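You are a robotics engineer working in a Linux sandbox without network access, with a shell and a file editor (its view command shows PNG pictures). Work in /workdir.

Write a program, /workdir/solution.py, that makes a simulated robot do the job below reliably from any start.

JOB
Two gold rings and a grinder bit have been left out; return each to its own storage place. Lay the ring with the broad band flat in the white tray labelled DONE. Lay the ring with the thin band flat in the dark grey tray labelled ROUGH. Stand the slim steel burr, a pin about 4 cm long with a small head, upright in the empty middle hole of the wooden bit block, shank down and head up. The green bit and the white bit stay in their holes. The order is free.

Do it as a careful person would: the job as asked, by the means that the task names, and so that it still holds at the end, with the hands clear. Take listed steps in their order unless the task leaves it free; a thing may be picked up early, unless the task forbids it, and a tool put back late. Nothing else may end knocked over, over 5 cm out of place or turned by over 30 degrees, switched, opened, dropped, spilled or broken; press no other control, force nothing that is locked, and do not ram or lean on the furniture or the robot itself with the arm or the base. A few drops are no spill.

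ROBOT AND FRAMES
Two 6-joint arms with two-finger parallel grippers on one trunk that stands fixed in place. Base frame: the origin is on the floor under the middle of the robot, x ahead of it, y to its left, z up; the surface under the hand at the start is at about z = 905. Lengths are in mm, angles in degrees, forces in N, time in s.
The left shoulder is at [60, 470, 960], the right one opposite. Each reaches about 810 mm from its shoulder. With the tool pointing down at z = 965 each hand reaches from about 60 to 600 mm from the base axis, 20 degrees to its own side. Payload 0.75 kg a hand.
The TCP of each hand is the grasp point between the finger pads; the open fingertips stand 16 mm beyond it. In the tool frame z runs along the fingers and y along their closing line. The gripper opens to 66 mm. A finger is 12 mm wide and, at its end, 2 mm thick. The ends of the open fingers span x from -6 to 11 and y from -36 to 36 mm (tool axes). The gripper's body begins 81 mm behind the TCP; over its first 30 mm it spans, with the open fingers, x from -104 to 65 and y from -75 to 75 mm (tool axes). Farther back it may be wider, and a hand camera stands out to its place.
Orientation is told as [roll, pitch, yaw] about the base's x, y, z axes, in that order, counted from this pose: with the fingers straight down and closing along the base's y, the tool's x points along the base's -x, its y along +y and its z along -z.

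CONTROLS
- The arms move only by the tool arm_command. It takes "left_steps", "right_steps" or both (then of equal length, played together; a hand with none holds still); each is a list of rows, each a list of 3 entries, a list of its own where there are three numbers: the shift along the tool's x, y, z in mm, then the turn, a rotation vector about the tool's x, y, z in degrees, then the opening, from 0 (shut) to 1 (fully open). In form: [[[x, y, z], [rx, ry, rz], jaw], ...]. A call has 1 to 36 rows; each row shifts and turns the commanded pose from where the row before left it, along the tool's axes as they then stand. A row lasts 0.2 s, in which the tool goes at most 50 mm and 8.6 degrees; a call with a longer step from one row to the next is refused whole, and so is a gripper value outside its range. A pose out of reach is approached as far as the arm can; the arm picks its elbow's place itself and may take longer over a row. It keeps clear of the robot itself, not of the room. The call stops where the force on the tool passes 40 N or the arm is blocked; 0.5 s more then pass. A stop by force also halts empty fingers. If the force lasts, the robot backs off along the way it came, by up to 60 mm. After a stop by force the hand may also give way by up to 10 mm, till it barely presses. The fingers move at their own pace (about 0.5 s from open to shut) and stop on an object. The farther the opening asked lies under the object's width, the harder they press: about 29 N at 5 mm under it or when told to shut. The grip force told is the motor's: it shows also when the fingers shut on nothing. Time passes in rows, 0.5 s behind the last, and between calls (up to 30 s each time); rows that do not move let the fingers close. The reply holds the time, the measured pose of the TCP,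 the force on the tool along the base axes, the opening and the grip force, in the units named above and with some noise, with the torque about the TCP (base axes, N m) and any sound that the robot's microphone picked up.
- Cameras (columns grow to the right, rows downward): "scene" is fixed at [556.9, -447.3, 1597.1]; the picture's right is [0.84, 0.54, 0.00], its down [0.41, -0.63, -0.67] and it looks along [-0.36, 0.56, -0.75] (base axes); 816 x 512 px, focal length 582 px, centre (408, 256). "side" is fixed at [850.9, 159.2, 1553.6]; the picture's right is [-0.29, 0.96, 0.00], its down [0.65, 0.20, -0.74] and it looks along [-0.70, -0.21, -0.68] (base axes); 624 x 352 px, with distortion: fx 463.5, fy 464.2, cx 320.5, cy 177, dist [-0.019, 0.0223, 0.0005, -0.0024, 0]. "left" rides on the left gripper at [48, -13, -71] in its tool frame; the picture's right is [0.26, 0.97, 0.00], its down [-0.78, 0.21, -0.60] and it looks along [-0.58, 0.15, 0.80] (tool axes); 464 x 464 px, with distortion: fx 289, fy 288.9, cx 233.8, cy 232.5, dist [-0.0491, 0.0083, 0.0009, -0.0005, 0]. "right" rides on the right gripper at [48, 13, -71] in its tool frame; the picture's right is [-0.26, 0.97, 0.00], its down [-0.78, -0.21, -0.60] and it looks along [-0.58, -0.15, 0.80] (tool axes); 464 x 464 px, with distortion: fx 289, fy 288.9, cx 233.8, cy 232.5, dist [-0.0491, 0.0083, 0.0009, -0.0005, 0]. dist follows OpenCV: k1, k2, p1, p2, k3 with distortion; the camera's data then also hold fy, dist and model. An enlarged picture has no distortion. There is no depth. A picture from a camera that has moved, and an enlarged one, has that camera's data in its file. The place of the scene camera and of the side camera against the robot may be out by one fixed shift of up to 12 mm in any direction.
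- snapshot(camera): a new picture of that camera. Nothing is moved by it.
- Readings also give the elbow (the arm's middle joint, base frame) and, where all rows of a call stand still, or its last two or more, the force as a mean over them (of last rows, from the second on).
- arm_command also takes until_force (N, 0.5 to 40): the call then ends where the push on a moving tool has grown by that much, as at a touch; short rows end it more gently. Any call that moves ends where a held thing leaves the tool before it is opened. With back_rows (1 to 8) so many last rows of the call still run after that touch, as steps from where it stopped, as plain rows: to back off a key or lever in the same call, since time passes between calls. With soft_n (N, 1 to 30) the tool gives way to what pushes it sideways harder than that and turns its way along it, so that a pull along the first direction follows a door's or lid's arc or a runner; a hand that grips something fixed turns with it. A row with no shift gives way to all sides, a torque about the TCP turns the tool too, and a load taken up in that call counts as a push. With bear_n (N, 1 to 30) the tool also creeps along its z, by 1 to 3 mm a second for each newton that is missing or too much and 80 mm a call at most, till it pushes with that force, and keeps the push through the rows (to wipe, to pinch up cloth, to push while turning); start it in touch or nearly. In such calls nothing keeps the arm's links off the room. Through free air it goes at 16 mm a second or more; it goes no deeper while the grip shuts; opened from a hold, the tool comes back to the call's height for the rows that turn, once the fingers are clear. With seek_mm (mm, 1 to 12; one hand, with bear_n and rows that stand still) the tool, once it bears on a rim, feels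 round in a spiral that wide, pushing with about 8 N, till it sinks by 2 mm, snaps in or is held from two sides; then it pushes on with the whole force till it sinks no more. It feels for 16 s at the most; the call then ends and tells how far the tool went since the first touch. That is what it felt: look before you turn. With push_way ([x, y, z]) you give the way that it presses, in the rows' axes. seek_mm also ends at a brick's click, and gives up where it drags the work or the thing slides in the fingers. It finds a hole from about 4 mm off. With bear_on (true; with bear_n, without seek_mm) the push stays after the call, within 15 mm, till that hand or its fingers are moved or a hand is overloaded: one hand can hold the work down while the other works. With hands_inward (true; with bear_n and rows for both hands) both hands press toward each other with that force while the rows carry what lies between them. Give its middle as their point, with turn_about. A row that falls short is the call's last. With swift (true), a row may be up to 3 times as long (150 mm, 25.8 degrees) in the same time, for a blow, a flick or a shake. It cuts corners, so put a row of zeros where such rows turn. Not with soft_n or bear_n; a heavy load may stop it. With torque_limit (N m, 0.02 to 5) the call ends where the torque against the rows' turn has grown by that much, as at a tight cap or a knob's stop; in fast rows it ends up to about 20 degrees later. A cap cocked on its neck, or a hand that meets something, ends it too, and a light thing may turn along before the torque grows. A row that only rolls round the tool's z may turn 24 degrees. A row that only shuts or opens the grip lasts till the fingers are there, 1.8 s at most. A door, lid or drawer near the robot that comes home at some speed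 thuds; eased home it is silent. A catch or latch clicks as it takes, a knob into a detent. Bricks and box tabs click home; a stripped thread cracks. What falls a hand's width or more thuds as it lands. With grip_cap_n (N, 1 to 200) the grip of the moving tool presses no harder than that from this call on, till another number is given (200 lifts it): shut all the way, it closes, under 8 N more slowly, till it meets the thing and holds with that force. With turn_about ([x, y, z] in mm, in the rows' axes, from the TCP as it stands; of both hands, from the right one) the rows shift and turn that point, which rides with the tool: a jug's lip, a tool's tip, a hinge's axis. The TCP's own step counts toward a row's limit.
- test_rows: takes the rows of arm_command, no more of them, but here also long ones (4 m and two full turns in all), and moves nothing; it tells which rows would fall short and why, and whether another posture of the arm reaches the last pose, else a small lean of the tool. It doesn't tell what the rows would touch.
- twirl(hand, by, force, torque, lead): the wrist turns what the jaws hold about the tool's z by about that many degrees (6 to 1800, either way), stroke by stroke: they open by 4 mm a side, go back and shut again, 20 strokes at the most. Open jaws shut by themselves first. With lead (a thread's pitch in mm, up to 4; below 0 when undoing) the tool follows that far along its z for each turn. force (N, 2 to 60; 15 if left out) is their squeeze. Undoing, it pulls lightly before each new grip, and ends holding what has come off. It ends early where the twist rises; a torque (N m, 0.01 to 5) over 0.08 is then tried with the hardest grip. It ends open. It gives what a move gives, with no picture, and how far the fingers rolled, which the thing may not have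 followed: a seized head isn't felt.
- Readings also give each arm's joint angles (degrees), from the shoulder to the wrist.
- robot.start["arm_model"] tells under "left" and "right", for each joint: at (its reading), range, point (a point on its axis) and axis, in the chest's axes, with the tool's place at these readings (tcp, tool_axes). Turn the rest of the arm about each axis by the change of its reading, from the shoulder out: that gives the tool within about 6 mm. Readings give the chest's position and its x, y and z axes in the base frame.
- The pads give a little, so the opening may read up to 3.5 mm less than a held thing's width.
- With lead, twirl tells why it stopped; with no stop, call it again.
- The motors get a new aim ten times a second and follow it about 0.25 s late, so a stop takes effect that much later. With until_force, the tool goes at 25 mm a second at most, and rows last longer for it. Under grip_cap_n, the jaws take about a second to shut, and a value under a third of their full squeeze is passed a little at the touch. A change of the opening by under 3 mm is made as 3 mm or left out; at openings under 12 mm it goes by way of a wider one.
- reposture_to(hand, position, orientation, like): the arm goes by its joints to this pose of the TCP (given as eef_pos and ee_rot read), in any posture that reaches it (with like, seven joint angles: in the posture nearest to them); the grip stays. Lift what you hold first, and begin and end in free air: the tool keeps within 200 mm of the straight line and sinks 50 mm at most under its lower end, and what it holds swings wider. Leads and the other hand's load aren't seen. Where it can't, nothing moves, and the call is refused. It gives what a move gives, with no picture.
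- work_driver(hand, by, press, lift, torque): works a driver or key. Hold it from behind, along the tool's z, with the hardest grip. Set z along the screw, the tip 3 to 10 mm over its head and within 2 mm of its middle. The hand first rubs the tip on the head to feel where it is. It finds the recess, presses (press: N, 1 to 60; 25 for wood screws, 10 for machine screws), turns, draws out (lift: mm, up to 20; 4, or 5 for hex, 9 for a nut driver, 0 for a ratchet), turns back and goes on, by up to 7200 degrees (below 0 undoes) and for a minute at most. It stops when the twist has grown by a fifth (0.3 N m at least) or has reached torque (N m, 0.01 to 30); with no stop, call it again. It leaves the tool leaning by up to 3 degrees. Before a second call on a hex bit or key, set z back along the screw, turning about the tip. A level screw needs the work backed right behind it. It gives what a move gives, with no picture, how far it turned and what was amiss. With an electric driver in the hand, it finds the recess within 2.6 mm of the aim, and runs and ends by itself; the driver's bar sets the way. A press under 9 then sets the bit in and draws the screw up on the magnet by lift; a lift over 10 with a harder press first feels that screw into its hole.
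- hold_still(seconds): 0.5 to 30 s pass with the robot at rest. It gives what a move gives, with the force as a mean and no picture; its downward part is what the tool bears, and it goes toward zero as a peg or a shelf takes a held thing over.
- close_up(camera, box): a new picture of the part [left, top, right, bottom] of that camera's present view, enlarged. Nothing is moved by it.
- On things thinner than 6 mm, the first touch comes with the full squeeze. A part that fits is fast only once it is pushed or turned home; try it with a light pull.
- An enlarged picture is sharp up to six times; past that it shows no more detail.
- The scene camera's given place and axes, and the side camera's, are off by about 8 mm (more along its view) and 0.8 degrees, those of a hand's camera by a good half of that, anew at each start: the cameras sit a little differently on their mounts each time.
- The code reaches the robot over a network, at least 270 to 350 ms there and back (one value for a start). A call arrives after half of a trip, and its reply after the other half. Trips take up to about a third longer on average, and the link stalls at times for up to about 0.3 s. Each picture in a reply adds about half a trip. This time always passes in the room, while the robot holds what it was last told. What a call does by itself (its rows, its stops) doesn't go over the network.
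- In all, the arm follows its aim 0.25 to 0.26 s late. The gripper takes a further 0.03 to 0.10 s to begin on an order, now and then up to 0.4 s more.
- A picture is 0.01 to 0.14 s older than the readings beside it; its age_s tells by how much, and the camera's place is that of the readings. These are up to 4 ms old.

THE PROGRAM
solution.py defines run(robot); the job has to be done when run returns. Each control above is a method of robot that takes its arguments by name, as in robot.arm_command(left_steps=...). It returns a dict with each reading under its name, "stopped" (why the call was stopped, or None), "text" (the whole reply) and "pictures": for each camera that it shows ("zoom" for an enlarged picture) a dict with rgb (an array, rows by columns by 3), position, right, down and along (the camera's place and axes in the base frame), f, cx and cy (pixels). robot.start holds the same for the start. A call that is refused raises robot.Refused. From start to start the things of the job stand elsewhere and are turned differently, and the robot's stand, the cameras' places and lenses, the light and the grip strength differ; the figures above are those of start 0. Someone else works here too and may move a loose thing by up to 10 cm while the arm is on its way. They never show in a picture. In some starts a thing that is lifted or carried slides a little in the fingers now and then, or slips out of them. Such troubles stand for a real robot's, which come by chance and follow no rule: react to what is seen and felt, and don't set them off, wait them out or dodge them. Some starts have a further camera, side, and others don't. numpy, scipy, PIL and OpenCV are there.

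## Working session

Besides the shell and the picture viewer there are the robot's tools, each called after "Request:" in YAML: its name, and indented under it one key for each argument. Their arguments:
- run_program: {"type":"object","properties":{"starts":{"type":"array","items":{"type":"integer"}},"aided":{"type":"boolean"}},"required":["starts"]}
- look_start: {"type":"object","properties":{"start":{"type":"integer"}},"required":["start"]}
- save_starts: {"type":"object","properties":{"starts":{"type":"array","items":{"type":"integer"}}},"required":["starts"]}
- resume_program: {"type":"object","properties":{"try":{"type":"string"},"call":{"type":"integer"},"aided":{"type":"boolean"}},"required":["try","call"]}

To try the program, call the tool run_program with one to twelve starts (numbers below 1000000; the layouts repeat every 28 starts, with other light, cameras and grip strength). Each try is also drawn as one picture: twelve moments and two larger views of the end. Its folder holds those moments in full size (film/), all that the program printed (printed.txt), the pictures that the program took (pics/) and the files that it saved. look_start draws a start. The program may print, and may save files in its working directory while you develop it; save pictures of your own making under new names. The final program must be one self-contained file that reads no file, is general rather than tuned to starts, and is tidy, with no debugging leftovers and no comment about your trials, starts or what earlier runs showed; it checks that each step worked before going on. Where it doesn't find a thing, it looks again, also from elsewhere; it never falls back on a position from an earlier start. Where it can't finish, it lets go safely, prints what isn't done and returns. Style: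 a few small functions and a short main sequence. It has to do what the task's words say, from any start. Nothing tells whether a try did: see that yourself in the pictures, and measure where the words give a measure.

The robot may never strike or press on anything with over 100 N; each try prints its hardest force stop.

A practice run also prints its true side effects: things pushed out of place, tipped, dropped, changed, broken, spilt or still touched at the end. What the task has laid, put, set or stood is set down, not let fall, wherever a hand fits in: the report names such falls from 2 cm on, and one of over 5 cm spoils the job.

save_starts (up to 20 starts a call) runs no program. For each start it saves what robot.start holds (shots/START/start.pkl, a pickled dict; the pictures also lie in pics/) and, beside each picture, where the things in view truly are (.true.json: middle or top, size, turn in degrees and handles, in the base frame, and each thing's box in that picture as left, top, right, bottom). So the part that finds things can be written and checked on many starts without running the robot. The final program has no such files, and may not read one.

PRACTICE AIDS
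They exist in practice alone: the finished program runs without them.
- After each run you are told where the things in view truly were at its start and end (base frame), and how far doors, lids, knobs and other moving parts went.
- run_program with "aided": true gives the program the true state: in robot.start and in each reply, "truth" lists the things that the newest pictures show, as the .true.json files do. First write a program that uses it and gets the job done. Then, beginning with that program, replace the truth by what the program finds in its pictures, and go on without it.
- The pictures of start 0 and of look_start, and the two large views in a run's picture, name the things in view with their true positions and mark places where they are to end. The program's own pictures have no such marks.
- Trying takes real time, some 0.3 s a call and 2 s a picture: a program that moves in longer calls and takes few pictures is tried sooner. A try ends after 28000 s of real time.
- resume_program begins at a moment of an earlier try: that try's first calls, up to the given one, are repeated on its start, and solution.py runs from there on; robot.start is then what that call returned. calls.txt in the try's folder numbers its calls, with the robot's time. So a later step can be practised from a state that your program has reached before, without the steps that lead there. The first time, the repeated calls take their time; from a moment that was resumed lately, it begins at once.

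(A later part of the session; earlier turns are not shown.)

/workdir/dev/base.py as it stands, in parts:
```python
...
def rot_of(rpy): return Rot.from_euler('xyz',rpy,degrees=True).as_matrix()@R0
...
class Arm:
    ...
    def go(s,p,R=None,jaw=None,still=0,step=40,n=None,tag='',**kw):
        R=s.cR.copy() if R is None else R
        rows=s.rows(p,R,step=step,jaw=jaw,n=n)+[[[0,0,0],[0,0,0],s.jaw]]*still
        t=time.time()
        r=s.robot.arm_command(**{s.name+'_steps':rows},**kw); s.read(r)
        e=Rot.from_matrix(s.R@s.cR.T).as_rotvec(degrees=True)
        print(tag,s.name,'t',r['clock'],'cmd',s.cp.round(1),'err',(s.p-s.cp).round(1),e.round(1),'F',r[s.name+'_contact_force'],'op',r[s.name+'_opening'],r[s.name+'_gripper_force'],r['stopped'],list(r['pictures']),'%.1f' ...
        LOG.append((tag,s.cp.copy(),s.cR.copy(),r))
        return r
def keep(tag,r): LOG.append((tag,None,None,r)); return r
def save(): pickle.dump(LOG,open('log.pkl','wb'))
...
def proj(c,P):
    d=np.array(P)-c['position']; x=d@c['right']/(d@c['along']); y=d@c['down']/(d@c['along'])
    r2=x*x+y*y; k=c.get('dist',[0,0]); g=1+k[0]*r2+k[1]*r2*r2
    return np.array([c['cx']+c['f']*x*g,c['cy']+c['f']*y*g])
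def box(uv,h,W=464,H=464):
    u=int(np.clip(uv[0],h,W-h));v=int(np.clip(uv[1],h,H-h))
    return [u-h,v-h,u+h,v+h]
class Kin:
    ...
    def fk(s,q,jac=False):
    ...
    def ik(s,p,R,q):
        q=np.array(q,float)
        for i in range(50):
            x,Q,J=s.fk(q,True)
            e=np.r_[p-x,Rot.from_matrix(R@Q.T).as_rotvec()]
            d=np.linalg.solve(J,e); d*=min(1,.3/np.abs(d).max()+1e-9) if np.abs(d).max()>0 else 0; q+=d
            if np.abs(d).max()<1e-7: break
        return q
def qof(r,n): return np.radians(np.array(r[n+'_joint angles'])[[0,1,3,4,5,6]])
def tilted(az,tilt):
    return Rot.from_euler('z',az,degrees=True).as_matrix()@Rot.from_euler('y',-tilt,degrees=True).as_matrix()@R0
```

View /workdir/out/m1.png

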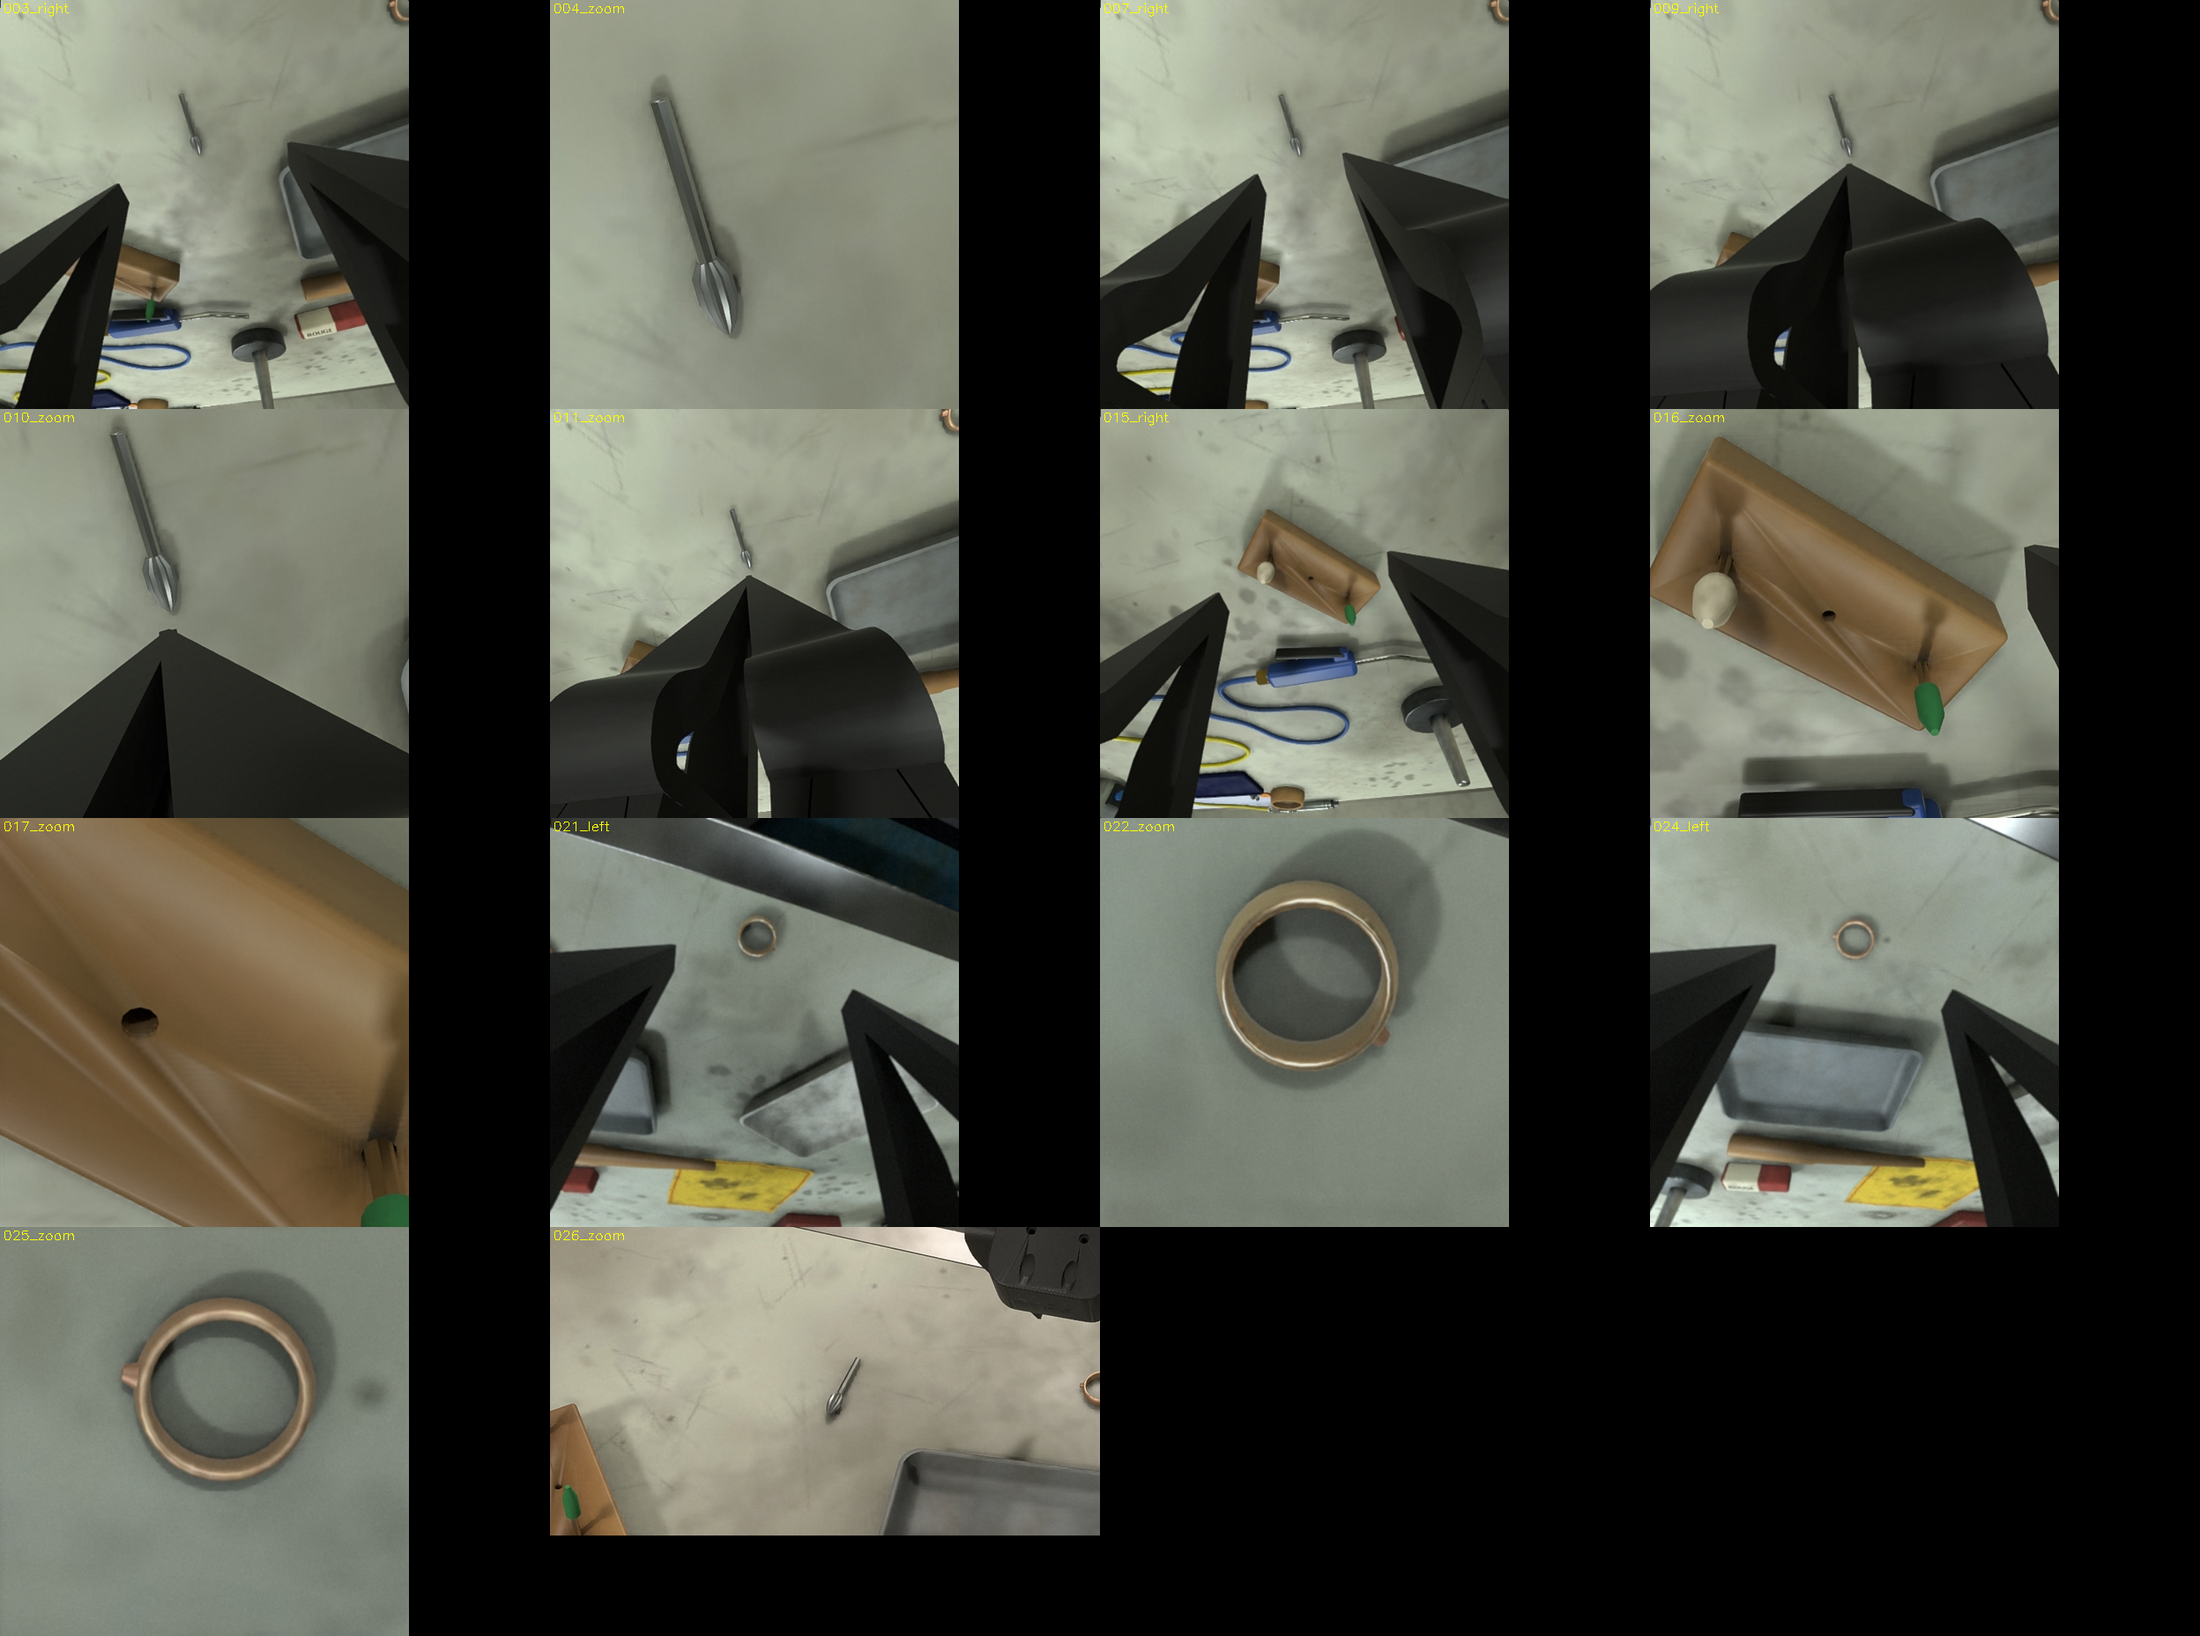

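```bash
cd /workdir; cat > dev/a2.py <<'E'
import sys; sys.path.insert(0,'dev')
from base import *
np.set_printoptions(linewidth=200,suppress=True,precision=2)
L=pickle.load(open(sys.argv[1]+'/log.pkl','rb'))
K=Kin(L[0][3],'right')
for tag,cp,cR,r in L[1:]:
    if cp is None: continue
    q=qof(r,'right'); p=np.array(r['right_eef_pos']);R=rot_of(r['right_ee_rot'])
    qc=K.ik(cp,cR,q); x,Q=K.fk(q)
    print('%-6s'%tag,r['clock'],'e',np.degrees(q-qc),'fk-read',x-p,Rot.from_matrix(Q@R.T).as_rotvec(degrees=True))
E
python3 dev/a2.py runs/004_start0 | sed -n '1,5p;66,90p'; ls runs/004_start0/pics; rm out/m1.png
cat > dev/e3.py <<'E'
def run(robot):
    import builtins
    keep('start',robot.start)
    A=Arm(robot,'right');L=Arm(robot,'left')
    L.go([250,420,1100])
    def shot(arm,p,az,t,yaw=0):
        R=tilted(az,t)@Rot.from_euler('z',yaw,degrees=True).as_matrix()
        arm.go(p,R,still=1); keep('snap',robot.snapshot(camera=arm.name))
    for p,az,t in [([330,-100,1100],0,0),([330,-100,1020],0,0),([380,-100,1020],0,0),([380,-170,1020],0,0),([330,-100,1020],0,0),([330,-100,1020],45,0),([330,-100,1020],90,0),([330,-100,1020],-45,0),
                   ([330,-100,1020],0,-20),([330,-100,1020],0,-37),([330,-100,980],0,-37),([330,-100,1020],50,-37),([330,-100,1020],50,0),([330,-150,1020],50,25),([330,-150,1020],0,25),([330,-150,1020],90,25),([400,-20,1020],50,0),([300,-250,1020],40,0),([330,-100,1100],0,0)]:
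        shot(A,p,az,t)
    A.go([250,-420,1100],tilted(0,0))
    for p,az,t in [([330,100,1100],0,0),([330,100,1020],0,0),([380,100,1020],0,0),([380,170,1020],0,0),([330,100,1020],-45,0),([330,100,1020],-90,0),([330,100,1020],0,-30),([330,50,1020],-50,25),([400,20,1020],-50,0)]:
        shot(L,p,az,t)
    L.go([250,420,1100],tilted(0,0))
    for c in ['scene','side']:
        s=robot.start['pictures'][c]; H,W=s['rgb'].shape[:2]
        keep('ref',robot.snapshot(camera=c))
        for P in [[340,-200,905],[340,0,905],[340,200,905],[520,-200,905],[520,0,905],[520,200,905]]:
            keep('refz',robot.close_up(camera=c,box=box(proj(s,P),70,W,H)))
    save()
E
sed -i 's/^LOG=\[\]/LOG=[]\n_out=open("log.txt","w")\ndef say(*a): print(*a,file=_out,flush=True)/; s/        print(tag,s.name/        say(tag,s.name/' dev/base.py
cat dev/base.py dev/e3.py > solution.py
```

```text
go     2.5 e [ 0.24  0.91 -0.66  0.57  1.12 -0.3 ] fk-read [-0.38  0.25 -0.04] [0.03 0.11 0.04]
still  4.4 e [-0.06  0.81 -0.46  1.77  0.82 -1.2 ] fk-read [-0.43  0.37  0.44] [-0.02 -0.06  0.02]
still  6.3 e [-0.16  0.81 -0.36  1.77  0.72 -1.2 ] fk-read [-0.01 -0.19  0.04] [-0.03 -0.06 -0.11]
still  8.2 e [-0.16  0.71 -0.36  1.77  0.72 -1.2 ] fk-read [-0.11 -0.05  0.64] [ 0.07 -0.1  -0.03]
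still  10.0 e [-0.16  0.71 -0.36  1.77  0.72 -1.2 ] fk-read [-0.01  0.05  0.54] [ 0.01 -0.02 -0.03]
b0+1   94.5 e [-0.13 -0.85  0.67  1.78  0.25 -1.32] fk-read [-0.11 -0.09 -0.21] [ 0.    0.02 -0.02]
still  96.0 e [-0.13 -0.85  0.57  1.98  0.25 -1.52] fk-read [-0.33  0.3   0.33] [-0.02 -0.03  0.05]
still  97.4 e [-0.23 -0.85  0.47  1.98  0.25 -1.52] fk-read [ 0.33 -0.08  0.69] [ 0.03 -0.12 -0.05]
still  99.0 e [-0.23 -0.75  0.47  1.98  0.35 -1.52] fk-read [-0.02 -0.1  -0.48] [-0.05  0.05 -0.01]
b0-1   100.8 e [-0.56  0.91 -0.26  2.67  0.52 -2.2 ] fk-read [ 0.    0.11 -0.25] [ 0.06  0.05 -0.14]
still  102.3 e [-0.46  0.81 -0.26  2.57  0.52 -2.2 ] fk-read [-0.17  0.63  0.62] [ 0.09 -0.05 -0.02]
still  103.8 e [-0.46  0.81 -0.16  2.57  0.52 -2.2 ] fk-read [-0.31  0.39 -0.13] [ 0.03  0.03 -0.02]
still  105.3 e [-0.46  0.81 -0.16  2.57  0.52 -2.2 ] fk-read [-0.21  0.39 -0.13] [ 0.03  0.03 -0.02]
b1+1   107.3 e [-0.29 -0.83  0.73  2.02  0.29 -1.61] fk-read [-0.23 -0.06  0.07] [-0.02  0.02  0.04]
still  108.8 e [-0.29 -0.73  0.63  2.02  0.29 -1.61] fk-read [-0.32 -0.13 -0.18] [-0.02  0.02  0.04]
still  110.3 e [-0.29 -0.73  0.53  2.02  0.19 -1.61] fk-read [-0.    0.02  0.36] [ 0.03 -0.06  0.03]
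still  111.7 e [-0.29 -0.73  0.43  2.02  0.19 -1.61] fk-read [0.12 0.07 0.72] [ 0.03 -0.06  0.03]
b1-1   113.6 e [-0.06  0.91 -0.26  1.97 -0.08 -1.6 ] fk-read [-0.11  0.15  0.6 ] [ 0.04 -0.09  0.03]
still  115.1 e [-0.16  0.91 -0.16  2.07  0.02 -1.6 ] fk-read [-0.01 -0.3  -0.09] [-0.03  0.09 -0.06]
still  116.6 e [-0.16  0.81 -0.16  2.07  0.02 -1.6 ] fk-read [0.2  0.03 0.61] [ 0.09 -0.07  0.04]
still  118.0 e [-0.16  0.81 -0.06  2.07  0.02 -1.6 ] fk-read [ 0.06 -0.   -0.04] [-0.02 -0.03 -0.04]
b2+1   119.9 e [-0.16  0.66  0.77  1.98 -0.03 -1.57] fk-read [-0.37 -0.04  0.48] [-0.    0.02  0.01]
still  121.4 e [-0.16  0.66  0.67  1.98 -0.03 -1.57] fk-read [-0.25  0.28  0.44] [ 0.05 -0.06  0.01]
still  122.8 e [-0.16  0.66  0.57  1.98  0.07 -1.57] fk-read [-0.26  0.45  0.05] [-0.    0.02  0.03]
still  124.3 e [-0.26  0.56  0.57  1.98  0.07 -1.57] fk-read [-0.15 -0.29  0.24] [-0.01  0.01 -0.07]
b2-1   126.2 e [-0.26 -0.89 -0.16  2.17  0.52 -1.7 ] fk-read [ 0.19 -0.1   0.41] [ 0.07 -0.   -0.01]
still  127.7 e [-0.26 -0.79 -0.06  2.17  0.42 -1.7 ] fk-read [ 0.1  -0.12 -0.29] [-0.04  0.04 -0.12]
still  129.2 e [-0.26 -0.79 -0.06  2.17  0.42 -1.8 ] fk-read [ 0.1  -0.02  0.31] [-0.04 -0.09  0.04]
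still  130.7 e [-0.26 -0.79  0.04  2.27  0.42 -1.8 ] fk-read [-0.17 -0.07 -0.03] [-0.02  0.04  0.  ]
000_left.json
000_left.png
000_right.json
000_right.png
000_scene.json
000_scene.png
000_side.json
000_side.png
113_zoom.json
113_zoom.png
115_zoom.json
115_zoom.png
```

Request:
run_program:
  starts: [0,4,6]
  aided: true

```text
start 0: the program ran to its end; ended at 93 s after 73 calls; force stops 0; side effects: none; picture: runs/005_start0/film.png
truly, at the start (base frame, mm): broad cast ring middle [262.0, 132.0, 908.0], turned 68.0 degrees; white ring tray top [378.0, 236.0, 908.0], turned -33.0 degrees; rough ring middle [304.0, 18.0, 907.0], turned -85.0 degrees; grey ring tray top [414.0, 20.0, 908.0], turned -82.0 degrees; steel burr bit middle [339.0, -100.0, 908.0], turned 90.0 degrees; bit block middle hole top [443.0, -192.0, 915.0], turned -136.0 degrees; white ring tray middle [378.0, 236.0, 913.0], turned -33.0 degrees; white felt bob middle [421.0, -213.0, 935.0], turned -137.0 degrees; grey ring tray middle [414.0, 20.0, 913.0], turned -82.0 degrees; green rubber point middle [463.0, -171.0, 936.0], turned -136.0 degrees; wooden bit block middle [443.0, -192.0, 915.0], turned -136.0 degrees; wooden ring stick middle [518.0, 60.0, 916.0], turned 94.0 degrees; blow gun trigger middle [522.0, -213.0, 914.0], turned to -0.0 degrees (shut 0.0, open 14.0); yellow polishing cloth middle [602.0, 202.0, 906.0], its own corners [[690.0, 118.0, 906.0], [686.0, 285.0, 907.0], [519.0, 283.0, 908.0], [522.0, 117.0, 906.0]], 100% lying open; blue blow gun middle [546.0, -185.0, 914.0], turned 90.0 degrees; red rouge bar middle [600.0, -10.0, 916.0], turned 100.0 degrees
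truly, at the end (base frame, mm): broad cast ring middle [262.0, 132.0, 908.0], turned 68.0 degrees; white ring tray top [378.0, 236.0, 908.0], turned -33.0 degrees; rough ring middle [304.0, 18.0, 907.0], turned -85.0 degrees; grey ring tray top [414.0, 20.0, 908.0], turned -82.0 degrees; steel burr bit middle [339.0, -100.0, 908.0], turned 90.0 degrees; bit block middle hole top [443.0, -192.0, 915.0], turned -136.0 degrees; white ring tray middle [378.0, 236.0, 913.0], turned -33.0 degrees; bench scale tare button middle [534.0, 525.0, 924.0], slid to -0.0 (shut 0.0, open 2.0); white felt bob middle [421.0, -213.0, 935.0], turned -137.0 degrees; lot card middle [380.0, 760.0, 905.0], turned -94.0 degrees; wooden bit block middle [443.0, -192.0, 915.0], turned -136.0 degrees; green rubber point middle [463.0, -171.0, 936.0], turned -136.0 degrees; bench scale middle [620.0, 580.0, 914.0], turned -90.0 degrees
truly, parts that move: blow gun trigger turns from 0 (shut) to 14 (open) degrees: -0 at the start, -0 to -0 on the way, -0 at the end; bench scale tare button slides from 0 (shut) to 2 (open) mm: -0 at the start, -0 to -0 on the way, -0 at the end

start 4: the program ran to its end; ended at 91 s after 73 calls; force stops 0; side effects: none; picture: runs/005_start4/film.png
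truly, at the start (base frame, mm): broad cast ring middle [348.0, 95.0, 908.0], turned -103.0 degrees; white ring tray top [352.0, 249.0, 908.0], turned 132.0 degrees; rough ring middle [336.0, -53.0, 907.0], turned -91.0 degrees; grey ring tray top [432.0, 7.0, 908.0], turned 2.0 degrees; steel burr bit middle [389.0, -100.0, 908.0], turned 90.0 degrees; bit block middle hole top [366.0, -191.0, 915.0], turned 107.0 degrees; white felt bob middle [357.0, -162.0, 935.0], turned 107.0 degrees; green rubber point middle [375.0, -218.0, 936.0], turned 107.0 degrees; wooden bit block middle [366.0, -191.0, 915.0], turned 107.0 degrees; white ring tray middle [352.0, 249.0, 913.0], turned 132.0 degrees; grey ring tray middle [432.0, 7.0, 913.0], turned 2.0 degrees; wooden ring stick middle [568.0, 60.0, 916.0], turned 94.0 degrees; blow gun trigger middle [572.0, -213.0, 914.0], turned to -0.0 degrees (shut 0.0, open 14.0); blue blow gun middle [596.0, -185.0, 914.0], turned 90.0 degrees; red rouge bar middle [650.0, -10.0, 916.0], turned 100.0 degrees; yellow polishing cloth middle [652.0, 203.0, 906.0], its own corners [[740.0, 118.0, 906.0], [736.0, 286.0, 907.0], [569.0, 284.0, 908.0], [572.0, 117.0, 906.0]], 100% lying open
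truly, at the end (base frame, mm): broad cast ring middle [348.0, 95.0, 908.0], turned -103.0 degrees; white ring tray top [352.0, 249.0, 908.0], turned 132.0 degrees; rough ring middle [336.0, -53.0, 907.0], turned -91.0 degrees; grey ring tray top [432.0, 7.0, 908.0], turned 2.0 degrees; steel burr bit middle [389.0, -100.0, 908.0], turned 90.0 degrees; bit block middle hole top [366.0, -191.0, 915.0], turned 107.0 degrees; white ring tray middle [352.0, 249.0, 913.0], turned 132.0 degrees; green rubber point middle [375.0, -218.0, 936.0], turned 107.0 degrees; white felt bob middle [357.0, -162.0, 935.0], turned 107.0 degrees; wooden bit block middle [366.0, -191.0, 915.0], turned 107.0 degrees; bench scale tare button middle [584.0, 525.0, 924.0], slid to -0.0 (shut 0.0, open 2.0); lot card middle [430.0, 760.0, 905.0], turned -94.0 degrees
truly, parts that move: blow gun trigger turns from 0 (shut) to 14 (open) degrees: -0 at the start, -0 to -0 on the way, -0 at the end; bench scale tare button slides from 0 (shut) to 2 (open) mm: -0 at the start, -0 to -0 on the way, -0 at the end

start 6: the program ran to its end; ended at 88 s after 73 calls; force stops 0; side effects: none; picture: runs/005_start6/film.png
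truly, at the start (base frame, mm): broad cast ring middle [342.0, 54.0, 908.0], turned -52.0 degrees; white ring tray top [354.0, 338.0, 908.0], turned -147.0 degrees; rough ring middle [320.0, 6.0, 907.0], turned 119.0 degrees; grey ring tray top [440.0, 50.0, 908.0], turned 90.0 degrees; steel burr bit middle [339.0, -50.0, 908.0], turned 90.0 degrees; bit block middle hole top [452.0, -168.0, 915.0], turned 142.0 degrees; white felt bob middle [428.0, -149.0, 935.0], turned 142.0 degrees; grey ring tray middle [440.0, 50.0, 913.0], turned 90.0 degrees; wooden bit block middle [452.0, -168.0, 915.0], turned 142.0 degrees; green rubber point middle [475.0, -185.0, 936.0], turned 142.0 degrees; white ring tray middle [354.0, 338.0, 913.0], turned -147.0 degrees; wooden ring stick middle [518.0, 110.0, 916.0], turned 94.0 degrees; blow gun trigger middle [522.0, -163.0, 914.0], turned to -0.0 degrees (shut 0.0, open 14.0); blue blow gun middle [546.0, -135.0, 914.0], turned 90.0 degrees; red rouge bar middle [600.0, 40.0, 916.0], turned 100.0 degrees; yellow polishing cloth middle [602.0, 252.0, 906.0], its own corners [[690.0, 168.0, 906.0], [686.0, 335.0, 907.0], [519.0, 333.0, 908.0], [522.0, 167.0, 906.0]], 100% lying open
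truly, at the end (base frame, mm): broad cast ring middle [342.0, 54.0, 908.0], turned -52.0 degrees; white ring tray top [354.0, 338.0, 908.0], turned -147.0 degrees; rough ring middle [320.0, 6.0, 907.0], turned 119.0 degrees; grey ring tray top [440.0, 50.0, 908.0], turned 90.0 degrees; steel burr bit middle [339.0, -50.0, 908.0], turned 90.0 degrees; bit block middle hole top [452.0, -168.0, 915.0], turned 142.0 degrees; white ring tray middle [354.0, 338.0, 913.0], turned -147.0 degrees; white felt bob middle [428.0, -149.0, 935.0], turned 142.0 degrees; yellow polishing cloth middle [602.0, 252.0, 906.0], its own corners [[690.0, 168.0, 906.0], [686.0, 335.0, 907.0], [519.0, 333.0, 908.0], [522.0, 167.0, 906.0]], 100% lying open; wooden bit block middle [452.0, -168.0, 915.0], turned 142.0 degrees; lot card middle [380.0, 810.0, 905.0], turned -94.0 degrees; green rubber point middle [475.0, -185.0, 936.0], turned 142.0 degrees
truly, parts that move: blow gun trigger turns from 0 (shut) to 14 (open) degrees: -0 at the start, -0 to -0 on the way, -0 at the end; bench scale tare button slides from 0 (shut) to 2 (open) mm: -0 at the start, -0 to -0 on the way, -0 at the end
```

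```bash
cd /workdir; cat > dev/a3.py <<'E'
import sys,json; sys.path.insert(0,'dev')
from base import *
from scipy.optimize import least_squares
np.set_printoptions(linewidth=200,suppress=True,precision=1)
run=sys.argv[1]; st=run.split('start')[1]
L=pickle.load(open(run+'/log.pkl','rb'))
def Rc(c): return np.array([c['right'],c['down'],c['along']]).T
def projN(c,P,R=None,t=None):
    R=Rc(c) if R is None else R; t=c['position'] if t is None else t
    d=(P-t)@R; x=d[...,0]/d[...,2]; y=d[...,1]/d[...,2]
    k=c.get('dist',np.zeros(5)); r2=x*x+y*y; g=1+k[0]*r2+k[1]*r2*r2
    xd=x*g+2*k[2]*x*y+k[3]*(r2+2*x*x); yd=y*g+k[2]*(r2+2*y*y)+2*k[3]*x*y
    uv=np.stack([c['cx']+c['f']*xd,c['cy']+c.get('fy',c['f'])*yd],-1)
    uv[(d[...,2]<1)|(r2>2)]=-1000
    return uv
# fixed camera
cam='side'
c=L[0][3]['pictures'][cam]
P=[];U=[]
for t in json.load(open(f'shots/{st}/pics/000_{cam}.true.json'))['things']:
    if 'box' in t and t['name'] in('broad cast ring','rough ring','steel burr bit','wooden bit block','red rouge bar','white ring tray','grey ring tray'):
        b=t['box']; H,W=c['rgb'].shape[:2]
        if min(b[0],b[1])>1 and b[2]<W-1 and b[3]<H-1: P.append(t['centre']);U.append([(b[0]+b[2])/2,(b[1]+b[3])/2])
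P=np.array(P);U=np.array(U)
f=lambda x:np.r_[(projN(c,P,Rot.from_rotvec(x[:3],degrees=True).as_matrix()@Rc(c),c['position']+x[3:])-U).ravel()/.7,x[:3]/.5,x[3:]/8]
x=least_squares(f,np.zeros(6),loss='soft_l1').x; print('fixed',x,f(x)[:-6])
dR=Rot.from_rotvec(x[:3],degrees=True).as_matrix()
G=np.stack(list(np.meshgrid(np.arange(200,680,1.),np.arange(-400,400,1.),indexing='ij'))+[np.full((480,800),905.)],-1)
def warp(c,R=None,t=None):
    uv=projN(c,G,R,t).astype(np.float32)-.5
    g=cv2.cvtColor(c['rgb'],cv2.COLOR_RGB2GRAY).astype(np.float32)
    im=cv2.remap(g,uv[...,0],uv[...,1],cv2.INTER_LINEAR)
    return im,(cv2.erode((im>45).astype(np.uint8),np.ones((9,9)))>0)
def hp(im,m):
    l=np.log(im+5); w=m.astype(np.float32)
    return np.clip((cv2.GaussianBlur(l,(0,0),1.2)-cv2.GaussianBlur(l*w,(0,0),7)/(cv2.GaussianBlur(w,(0,0),7)+1e-3)),-.04,.04)*w
ref=np.zeros(G.shape[:2],np.float32);n=np.zeros_like(ref)
for tag,_,_,r in L:
    if tag=='refz':
        z=r['pictures']['zoom']
        if np.abs(z['position']-c['position']).max()<1:
            im,m=warp(z,dR@Rc(z),z['position']+x[3:]); ref+=hp(im,m);n+=m
ref/=np.maximum(n,1)
ok=n>0
for t in L[0][3]['truth']:
    if 'foot_top_z' in t and t['foot_top_z'][1]>914:
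        b=cv2.boxPoints(((t['centre'][1]+400,t['centre'][0]-200),(t['size'][1]+25,t['size'][0]+25),-t['yaw'])); o=ok.astype(np.uint8); cv2.fillPoly(o,[b.astype(int)],0); ok=o>0
ref*=ok
cv2.imwrite('out/ref.png',ref*3000+128)
last=None;res=[]
for tag,cp,cR,r in L:
    if cp is not None: last=r
    if tag!='snap': continue
    name=list(r['pictures'])[0]; h=r['pictures'][name]; R=Rc(h).copy(); t=h['position'].copy()
    tcp=np.array(last[name+'_eef_pos']); TR=rot_of(last[name+'_ee_rot'])
    x=np.zeros(6)
    def pose(x):
        D=Rot.from_rotvec(x[:3],degrees=True).as_matrix(); return D@Rc(h),tcp+D@(h['position']-tcp)+x[3:]
    for it,S in enumerate([30,14,6,4]):
        R,t=pose(x); im,m=warp(h,R,t); a=hp(im,m); PP=[];UU=[];w=20
        for i in range(w+S,480-w-S,12):
            for j in range(w+S,800-w-S,12):
                if m[i-w:i+w,j-w:j+w].mean()<.85 or ok[i-w:i+w,j-w:j+w].mean()<.7 or np.linalg.norm(G[i,j]-t)>420: continue
                s=cv2.matchTemplate(ref[i-w-S:i+w+S,j-w-S:j+w+S],a[i-w:i+w,j-w:j+w],cv2.TM_CCOEFF_NORMED)
                _,v,_,(q,p)=cv2.minMaxLoc(s)
                if v>.5 and 0<p<2*S and 0<q<2*S:
                    dp=.5*(s[p-1,q]-s[p+1,q])/(s[p-1,q]-2*v+s[p+1,q]);dq=.5*(s[p,q-1]-s[p,q+1])/(s[p,q-1]-2*v+s[p,q+1])
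                    PP.append(G[i,j]+[p+dp-S,q+dq-S,0]);UU.append(projN(h,G[i,j][None],R,t)[0])
        if len(PP)<10: break
        PP=np.array(PP);UU=np.array(UU)
        f=lambda x:np.r_[(projN(h,PP,*pose(x))-UU).ravel(),x[:3]/10,x[3:]/20]
        x=least_squares(f,x,loss='soft_l1',f_scale=2).x
        x=least_squares(f,x,loss='cauchy',f_scale=1).x
    print(name[0],tcp.round(),'q',np.degrees(qof(last,name)).round(),'n',len(PP),'%.1f'%np.median(np.abs(f(x))),'rot',x[:3],'tool',TR.T@x[:3],'dt',x[3:])
    res.append((name,qof(last,name),tcp,TR,x,len(PP)))
pickle.dump(res,open(f'out/cal{st}.pkl','wb'))
E
for s in 0 4 6; do python3 dev/a3.py runs/005_start$s; done
```

```text
fixed [-0.2 -0.1  0.3 -2.1 -2.7  2.2] [ 0.7  0.8 -0.6 -0.2  0.2  1.  -0.4 -1.7  1.4  0.6 -0.9 -1.1]
r [ 328. -101. 1103.] q [ 54.  22.  51.   0. 107.  54.] n 323 0.2 rot [ 0.8 -2.5 -0.9] tool [-0.8 -2.5  0.8] dt [-4.6  8.1  0.3]
r [ 331. -101. 1009.] q [54. 21. 71.  0. 90. 54.] n 212 0.3 rot [ 1.1 -2.6 -0.2] tool [-1.1 -2.6  0.2] dt [-4.6  7.7  0.4]
r [ 378. -102. 1025.] q [49. 26. 60.  0. 94. 49.] n 141 0.2 rot [ 0.9 -2.4 -0.4] tool [-0.9 -2.5  0.4] dt [-4.1  7.4  0.4]
r [ 380. -167. 1011.] q [43. 17. 76.  0. 88. 43.] n 133 0.3 rot [ 0.1 -2.7 -0. ] tool [-0.1 -2.7  0.1] dt [-3.8  7.1 -0.4]
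r [ 329. -102. 1024.] q [54. 19. 71.  0. 90. 54.] n 226 0.3 rot [ 1.  -2.6 -0.3] tool [-1.  -2.6  0.2] dt [-4.5  7.8  0.3]
r [ 330. -101. 1024.] q [54. 19. 70.  0. 90.  9.] n 175 0.3 rot [ 0.6 -2.7 -0.3] tool [ 1.5 -2.4  0.3] dt [-5.1  5.8 -0.7]
r [ 330. -100. 1024.] q [ 54.  20.  70.   0.  90. -36.] n 249 0.3 rot [ 0.3 -2.7 -0.3] tool [ 2.7 -0.3  0.3] dt [-3.6  4.5 -0.3]
r [ 330. -100. 1024.] q [54. 20. 70.  0. 90. 98.] n 306 0.2 rot [ 0.6 -2.7 -0.2] tool [-2.3 -1.5  0.2] dt [-2.6 10.5 -0. ]
r [ 329. -101. 1023.] q [ 48.  29.  57.  15. 106.  50.] n 238 0.3 rot [ 0.1 -2.7 -0.9] tool [-0.4 -2.7  0.8] dt [-5.6  7.8 -2.3]
r [ 329. -100. 1023.] q [ 44.  40.  44.  29. 121.  53.] n 198 0.3 rot [-0.7 -2.7 -1.3] tool [-0.2 -2.7  1.4] dt [-7.6  9.1 -4.3]
r [ 329. -100.  983.] q [ 44.  40.  53.  27. 114.  49.] n 166 0.5 rot [-0.6 -2.6 -0.9] tool [-0.1 -2.6  1.1] dt [-6.9  8.  -3.9]
r [ 330. -102.  994.] q [ 46.  45.  40.  22. 125.  39.] n 174 0.3 rot [-0.6 -2.8 -1. ] tool [ 0.4 -2.6  1.6] dt [-8.2  8.  -4.1]
r [330. -99. 981.] q [54. 22. 76.  0. 84. 38.] n 136 0.4 rot [ 1.  -2.6  0.1] tool [-0.2 -2.8 -0.1] dt [-5.3  7.1  0. ]
r [ 301. -141.  985.] q [ 62.   1. 107. -21.  57.  56.] n 173 0.4 rot [ 1.5 -2.3  1.2] tool [-1.2 -2.6 -0.8] dt [-6.7 10.9  1.7]
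r [ 300. -143.  994.] q [ 66.  11.  92. -25.  82. 104.] n 257 0.2 rot [ 1.6 -2.7  1.3] tool [-3.1 -1.3 -0.1] dt [-4.7 12.3  1.3]
r [ 300. -140.  986.] q [ 54.  -3. 112.   1.  48.  -2.] n 109 0.3 rot [ 0.7 -2.6  0.5] tool [ 1.4 -2.1 -1.1] dt [-6.7  6.5  0.9]
r [430. -73. 995.] q [ 47.  42.  37.   0. 100.  31.] n 55 0.3 rot [ 1.3 -2.4 -0.6] tool [-0.6 -2.6  0.6] dt [-5.1  6.4  0.6]
r [ 222. -209.  988.] q [ 58.  -8. 113.   0.  76.  53.] n 200 0.2 rot [ 1.1 -2.8  0.5] tool [-0.8 -2.9 -0.5] dt [-4.3  7.1 -0.8]
r [ 326. -101. 1075.] q [54. 20. 60.  0. 99. 88.] n 311 0.2 rot [ 0.7 -2.7 -0.6] tool [-2.1 -1.8  0.6] dt [-3.3  9.7  0.5]
l [ 328.  102. 1104.] q [ 54.  22.  51.   0. 107.  54.] n 138 0.3 rot [ 1.4 -0.1  2.7] tool [-1.4 -0.1 -2.7] dt [ 6.  -2.8 -2.2]
l [ 330.   99. 1008.] q [54. 21. 71.  0. 90. 54.] n 101 0.4 rot [ 0.9 -0.9  2.4] tool [-0.8 -0.9 -2.4] dt [ 4.5 -0.3 -3.6]
l [ 378.  100. 1022.] q [49. 26. 60.  0. 94. 49.] n 49 0.4 rot [ 0.2 -0.4  2.5] tool [-0.2 -0.4 -2.5] dt [ 4.5  0.4 -1.3]
l [ 380.  169. 1010.] q [43. 17. 76.  0. 88. 43.] n 31 0.3 rot [5.4 1.9 2.3] tool [-5.3  1.9 -2.4] dt [ 8.4 -8.2 -1.2]
l [ 330.  103. 1023.] q [54. 19. 71.  0. 90.  9.] n 74 0.3 rot [1.1 0.2 2.3] tool [-0.7  0.9 -2.3] dt [ 3.9 -2.4 -2.8]
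l [ 329.  101. 1023.] q [ 54.  19.  71.  -0.  90. -36.] n 298 0.3 rot [ 1.6 -0.4  2.1] tool [-0.4  1.6 -2.1] dt [-0.3 -2.9 -3.2]
l [ 330.   99. 1024.] q [ 45.  36.  48.  23. 115.  51.] n 122 0.3 rot [ 2.6 -0.3  1.9] tool [-1.3 -0.2 -3. ] dt [ 2.9 -1.3 -5.4]
l [ 332.   49. 1009.] q [59. 13. 86. -5. 58. 11.] n 72 0.2 rot [1.3 0.2 1.6] tool [-1.3  1.1 -1.2] dt [ 2.2 -5.  -0.5]
l [ 391.   23. 1022.] q [ 54.  51.  16.  -0. 110.   4.] n 59 0.3 rot [ 1.5 -0.1  2.7] tool [-1.2  1.1 -2.6] dt [ 1.1 -3.  -3.1]
fixed [ 0.   0.1  0.   2.  -2.9  5.6] [-0.1  0.5 -0.8  0.2 -0.1  0.6  0.4 -0.8  0.7 -0.4 -0.8 -0.5  0.5  0.3]
r [ 327. -100. 1102.] q [ 54.  22.  51.  -0. 107.  54.] n 304 0.3 rot [ 1.8 -1.3  0.1] tool [-1.8 -1.3 -0.1] dt [ 0.3  1.9 -5.7]
r [ 330.  -97. 1009.] q [54. 22. 70. -0. 90. 54.] n 247 0.4 rot [ 1.8 -1.2  0.3] tool [-1.8 -1.2 -0.3] dt [ 1.2  2.  -5.7]
r [ 378. -100. 1023.] q [49. 27. 59.  0. 94. 49.] n 172 0.3 rot [ 1.5 -1.2  0.3] tool [-1.5 -1.2 -0.3] dt [ 1.6  1.9 -5.5]
r [ 380. -168. 1010.] q [43. 17. 76.  0. 88. 43.] n 194 0.3 rot [ 1.5 -1.4  0.3] tool [-1.5 -1.4 -0.3] dt [ 1.6  1.1 -5.5]
r [ 330. -102. 1023.] q [54. 19. 71.  0. 89. 54.] n 246 0.3 rot [ 1.8 -1.1  0.3] tool [-1.8 -1.1 -0.3] dt [ 1.4  2.2 -5.3]
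r [ 329. -102. 1023.] q [54. 19. 71.  0. 89.  9.] n 210 0.2 rot [ 1.6 -0.6  0.4] tool [-0.7 -1.5 -0.4] dt [ 3.   4.7 -5.6]
r [ 330. -101. 1023.] q [ 54.  19.  71.   0.  90. -36.] n 263 0.2 rot [ 1.  -0.7  0.4] tool [ 0.7 -1.  -0.4] dt [ 1.6  7.8 -5.2]
r [ 330. -100. 1023.] q [54. 20. 70.  0. 90. 99.] n 296 0.2 rot [ 1.9 -1.6  0.2] tool [-2.5  0.2 -0.2] dt [-2.1  0.9 -4.7]
r [ 329. -100. 1023.] q [ 48.  29.  57.  15. 106.  50.] n 242 0.3 rot [ 1.6 -1.2 -0.5] tool [-1.7 -1.2 -0.1] dt [-1.2  1.5 -7.4]
r [ 330. -101. 1023.] q [ 43.  40.  45.  29. 121.  53.] n 125 0.3 rot [ 1.6 -1.3 -1.1] tool [-2.  -1.3 -0.1] dt [-4.   1.3 -8.8]
r [330. -99. 986.] q [ 43.  40.  52.  27. 114.  49.] n 85 0.5 rot [ 2.   0.  -1.3] tool [-2.4  0.  -0.1] dt [-2.1  1.2 -6.8]
r [ 330. -102.  995.] q [ 46.  45.  40.  23. 125.  39.] n 90 0.5 rot [ 1.9 -1.  -1. ] tool [-1.9 -1.5 -0.2] dt [-3.5  0.8 -8.6]
r [ 330. -100.  981.] q [54. 21. 76.  0. 84. 38.] n 175 0.4 rot [ 1.9 -1.1  0.3] tool [-1.5 -1.5 -0.3] dt [ 2.1  2.8 -5.8]
r [ 302. -141.  985.] q [ 62.   1. 108. -22.  57.  57.] n 173 0.2 rot [ 1.8 -0.7  1.3] tool [-1.9 -1.1 -0.5] dt [ 2.5  5.3 -2.7]
r [ 299. -143.  994.] q [ 66.  11.  92. -25.  82. 104.] n 182 0.2 rot [ 1.8 -1.1  1.3] tool [-2.4  0.1 -0.3] dt [-0.1  0.8 -4.8]
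r [ 300. -141.  986.] q [ 53.  -3. 112.   2.  47.  -3.] n 115 0.4 rot [ 1.2 -0.9  0.5] tool [-0.2 -1.4 -0.5] dt [ 1.6  7.4 -0.2]
r [431. -74. 995.] q [ 47.  42.  38.   0. 100.  31.] n 129 0.4 rot [ 1.6 -1.2  0.4] tool [-1.2 -1.6 -0.4] dt [ 2.1  2.2 -5.7]
r [ 221. -206.  988.] q [ 59.  -7. 112.   0.  76.  53.] n 285 0.1 rot [ 1.9 -0.9  0.4] tool [-1.8 -1.1 -0.4] dt [ 0.9  2.4 -4.9]
r [ 326. -101. 1075.] q [54. 20. 60.  0. 99. 88.] n 305 0.3 rot [ 2.  -1.5  0.2] tool [-2.5 -0.1 -0.2] dt [-1.4  0.7 -4.9]
l [ 330.  103. 1102.] q [ 54.  22.  51.   0. 107.  54.] n 281 0.2 rot [ 0.5  0.7 -1.9] tool [-0.5  0.7  1.9] dt [-3.3  1.9 -6.4]
l [ 332.   98. 1010.] q [54. 22. 70.  0. 90. 54.] n 281 0.3 rot [ 0.6  0.7 -1.7] tool [-0.6  0.7  1.7] dt [-4.1  1.6 -6.9]
l [ 379.  100. 1022.] q [49. 27. 59.  0. 94. 49.] n 243 0.2 rot [ 0.7  0.6 -1.6] tool [-0.7  0.6  1.6] dt [-3.2  1.3 -8. ]
l [ 382.  167. 1010.] q [43. 18. 76.  0. 88. 43.] n 279 0.2 rot [ 0.7  0.8 -1.7] tool [-0.7  0.8  1.7] dt [-3.8  1.2 -7.3]
l [ 330.  102. 1022.] q [54. 19. 71.  0. 89.  9.] n 207 0.2 rot [ 0.7  0.2 -1.8] tool [-0.3  0.6  1.8] dt [-4.2  4.5 -7.7]
l [ 330.  102. 1022.] q [ 54.  19.  71.   0.  89. -36.] n 259 0.3 rot [ 0.5  0.3 -1.7] tool [0.3 0.5 1.7] dt [-2.   6.7 -7.5]
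l [ 331.   99. 1024.] q [ 45.  36.  48.  23. 115.  51.] n 147 0.2 rot [-0.5  0.4 -2. ] tool [-0.5  0.5  2. ] dt [-6.5  1.9 -3.2]
l [ 332.   48. 1010.] q [58. 13. 86. -4. 58. 10.] n 236 0.2 rot [ 1.1 -0.2 -1.5] tool [-0.2  0.8  1.7] dt [-1.3  2.5 -9.2]
l [ 391.   24. 1022.] q [ 54.  51.  16.  -0. 110.   3.] n 234 0.2 rot [ 0.6  0.6 -1.8] tool [0.2 0.8 1.8] dt [-3.   5.4 -7.7]
fixed [-0.3 -0.3 -0.2  0.3  5.2 -0.9] [ 0.3  0.4  0.4 -0.4 -0.2  0.5  0.5 -0.2 -0.7 -0.7 -0.8  0.5  0.3 -0. ]
r [ 329. -101. 1101.] q [ 54.  22.  51.   0. 107.  54.] n 377 0.3 rot [ 3.6  1.2 -1.4] tool [-3.6  1.2  1.4] dt [-5.3  4.1  3.4]
r [ 332.  -98. 1008.] q [54. 22. 70.  0. 90. 54.] n 249 0.3 rot [ 3.4  1.1 -2.1] tool [-3.5  1.2  2.1] dt [-5.   5.6  4.1]
r [ 379. -102. 1025.] q [49. 26. 59.  0. 94. 49.] n 212 0.2 rot [ 3.8  1.  -1.8] tool [-3.8  0.9  1.8] dt [-4.8  4.4  4.4]
r [ 379. -168. 1009.] q [43. 17. 77.  0. 88. 43.] n 188 0.3 rot [ 3.7  0.5 -2.4] tool [-3.7  0.5  2.3] dt [-4.5  5.6  3.9]
r [ 329.  -98. 1023.] q [54. 20. 70.  0. 90. 54.] n 274 0.4 rot [ 3.4  1.2 -2.1] tool [-3.4  1.2  2.1] dt [-5.1  5.7  3.7]
r [ 330. -100. 1023.] q [54. 20. 70.  0. 90.  9.] n 210 0.3 rot [ 3.4  1.6 -2.2] tool [-3.5 -1.3  2.2] dt [-4.2  4.1  4.6]
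r [ 329. -100. 1022.] q [ 54.  20.  70.   0.  90. -36.] n 373 0.2 rot [ 3.2  1.6 -2. ] tool [-1.6 -3.2  2. ] dt [-2.4  3.6  4.2]
r [ 330. -100. 1021.] q [54. 20. 70.  0. 90. 99.] n 287 0.2 rot [ 3.7  0.9 -2.1] tool [-2.   3.2  2.1] dt [-4.9  6.7  4.7]
r [ 327. -101. 1024.] q [ 48.  29.  58.  15. 106.  50.] n 262 0.2 rot [ 3.4  1.1 -2.3] tool [-4.   1.1  1.1] dt [-3.2  4.8  5.9]
r [ 328. -101. 1023.] q [ 44.  39.  45.  29. 120.  52.] n 208 0.2 rot [ 3.1  0.9 -2.5] tool [-4.   0.9  0.2] dt [-1.7  3.5  6.7]
r [ 329. -100.  989.] q [ 43.  39.  52.  27. 114.  49.] n 129 0.3 rot [ 2.8  0.8 -2.8] tool [-3.9  0.8  0.6] dt [-1.9  5.   6.4]
r [ 331. -102.  996.] q [ 46.  45.  39.  23. 126.  39.] n 160 0.3 rot [ 3.   1.2 -2.5] tool [-4.   0.4  0.1] dt [-1.8  3.4  4.9]
r [ 331. -100.  981.] q [54. 21. 76.  1. 84. 38.] n 223 0.4 rot [ 3.4  1.3 -2.4] tool [-3.7  0.4  2.3] dt [-4.8  5.5  5. ]
r [ 303. -140.  984.] q [ 62.   1. 107. -21.  57.  57.] n 178 0.4 rot [ 3.8  2.  -2.1] tool [-2.9  1.   3.6] dt [-6.8  4.   2. ]
r [ 298. -143.  994.] q [ 66.  11.  92. -25.  82. 105.] n 258 0.3 rot [ 3.8  1.5 -1.7] tool [-1.4  3.4  2.6] dt [-8.5  6.3 -0.3]
r [ 300. -140.  985.] q [ 54.  -3. 112.   1.  48.  -2.] n 186 0.2 rot [ 3.4  1.9 -2.7] tool [-2.1 -1.7  3.9] dt [-3.2  2.5  6.8]
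r [433. -74. 996.] q [ 47.  43.  36.   0. 101.  31.] n 95 0.3 rot [ 3.5  0.9 -1.7] tool [-3.6 -0.1  1.8] dt [-4.5  3.2  3.8]
r [ 219. -207.  988.] q [ 59.  -8. 113.   0.  75.  53.] n 218 0.2 rot [ 3.5  1.6 -2.5] tool [-3.6  1.3  2.5] dt [-6.4  6.7  4.9]
r [ 328. -101. 1075.] q [54. 20. 60.  0. 99. 89.] n 302 0.2 rot [ 3.6  1.  -1.6] tool [-2.4  2.9  1.7] dt [-5.   6.   4.2]
l [ 332.  102. 1102.] q [ 53.  22.  51.   0. 106.  53.] n 328 0.2 rot [-0.1  2.7 -0.5] tool [0.1 2.7 0.5] dt [-0.3  3.3  2.9]
l [ 330.   98. 1006.] q [54. 22. 71.  0. 89. 54.] n 260 0.3 rot [-0.4  2.8  0.3] tool [ 0.4  2.8 -0.2] dt [-0.7  3.4  3.5]
l [ 378.   99. 1020.] q [49. 27. 59.  0. 94. 49.] n 215 0.2 rot [-0.3  2.7 -0. ] tool [0.3 2.7 0. ] dt [-1.   3.2  2.5]
l [ 378.  169. 1008.] q [43. 17. 78.  0. 87. 43.] n 316 0.2 rot [-0.6  2.7  0.4] tool [ 0.6  2.7 -0.3] dt [-1.6  1.8  2.5]
l [ 330.  102. 1025.] q [54. 19. 70.  0. 90.  9.] n 204 0.2 rot [-0.   2.4  0. ] tool [ 1.7  1.7 -0. ] dt [-1.5  4.1  2.7]
l [ 330.  101. 1023.] q [ 54.  20.  70.   0.  90. -36.] n 326 0.2 rot [-0.2  2.2  0.1] tool [ 2.2 -0.2 -0.1] dt [-0.8  5.3  2.8]
l [ 331.  100. 1023.] q [ 45.  36.  49.  23. 115.  51.] n 195 0.3 rot [-1.   2.3 -0.6] tool [0.6 2.3 1. ] dt [1.5 3.4 7.3]
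l [ 331.   49. 1010.] q [59. 13. 86. -4. 58. 10.] n 139 0.4 rot [0.5 2.2 0.7] tool [ 1.   1.8 -1.2] dt [-0.3  6.2  0.1]
l [ 391.   22. 1023.] q [ 54.  51.  15.  -0. 110.   4.] n 124 0.5 rot [ 0.   2.  -0.7] tool [1.6 1.3 0.7] dt [-1.   5.3  1.2][ WARN:0@0.801] global loadsave.cpp:1063 imwrite_ Unsupported depth image for selected encoder is fallbacked to CV_8U.
[ WARN:0@0.655] global loadsave.cpp:1063 imwrite_ Unsupported depth image for selected encoder is fallbacked to CV_8U.
[ WARN:0@0.717] global loadsave.cpp:1063 imwrite_ Unsupported depth image for selected encoder is fallbacked to CV_8U.
```

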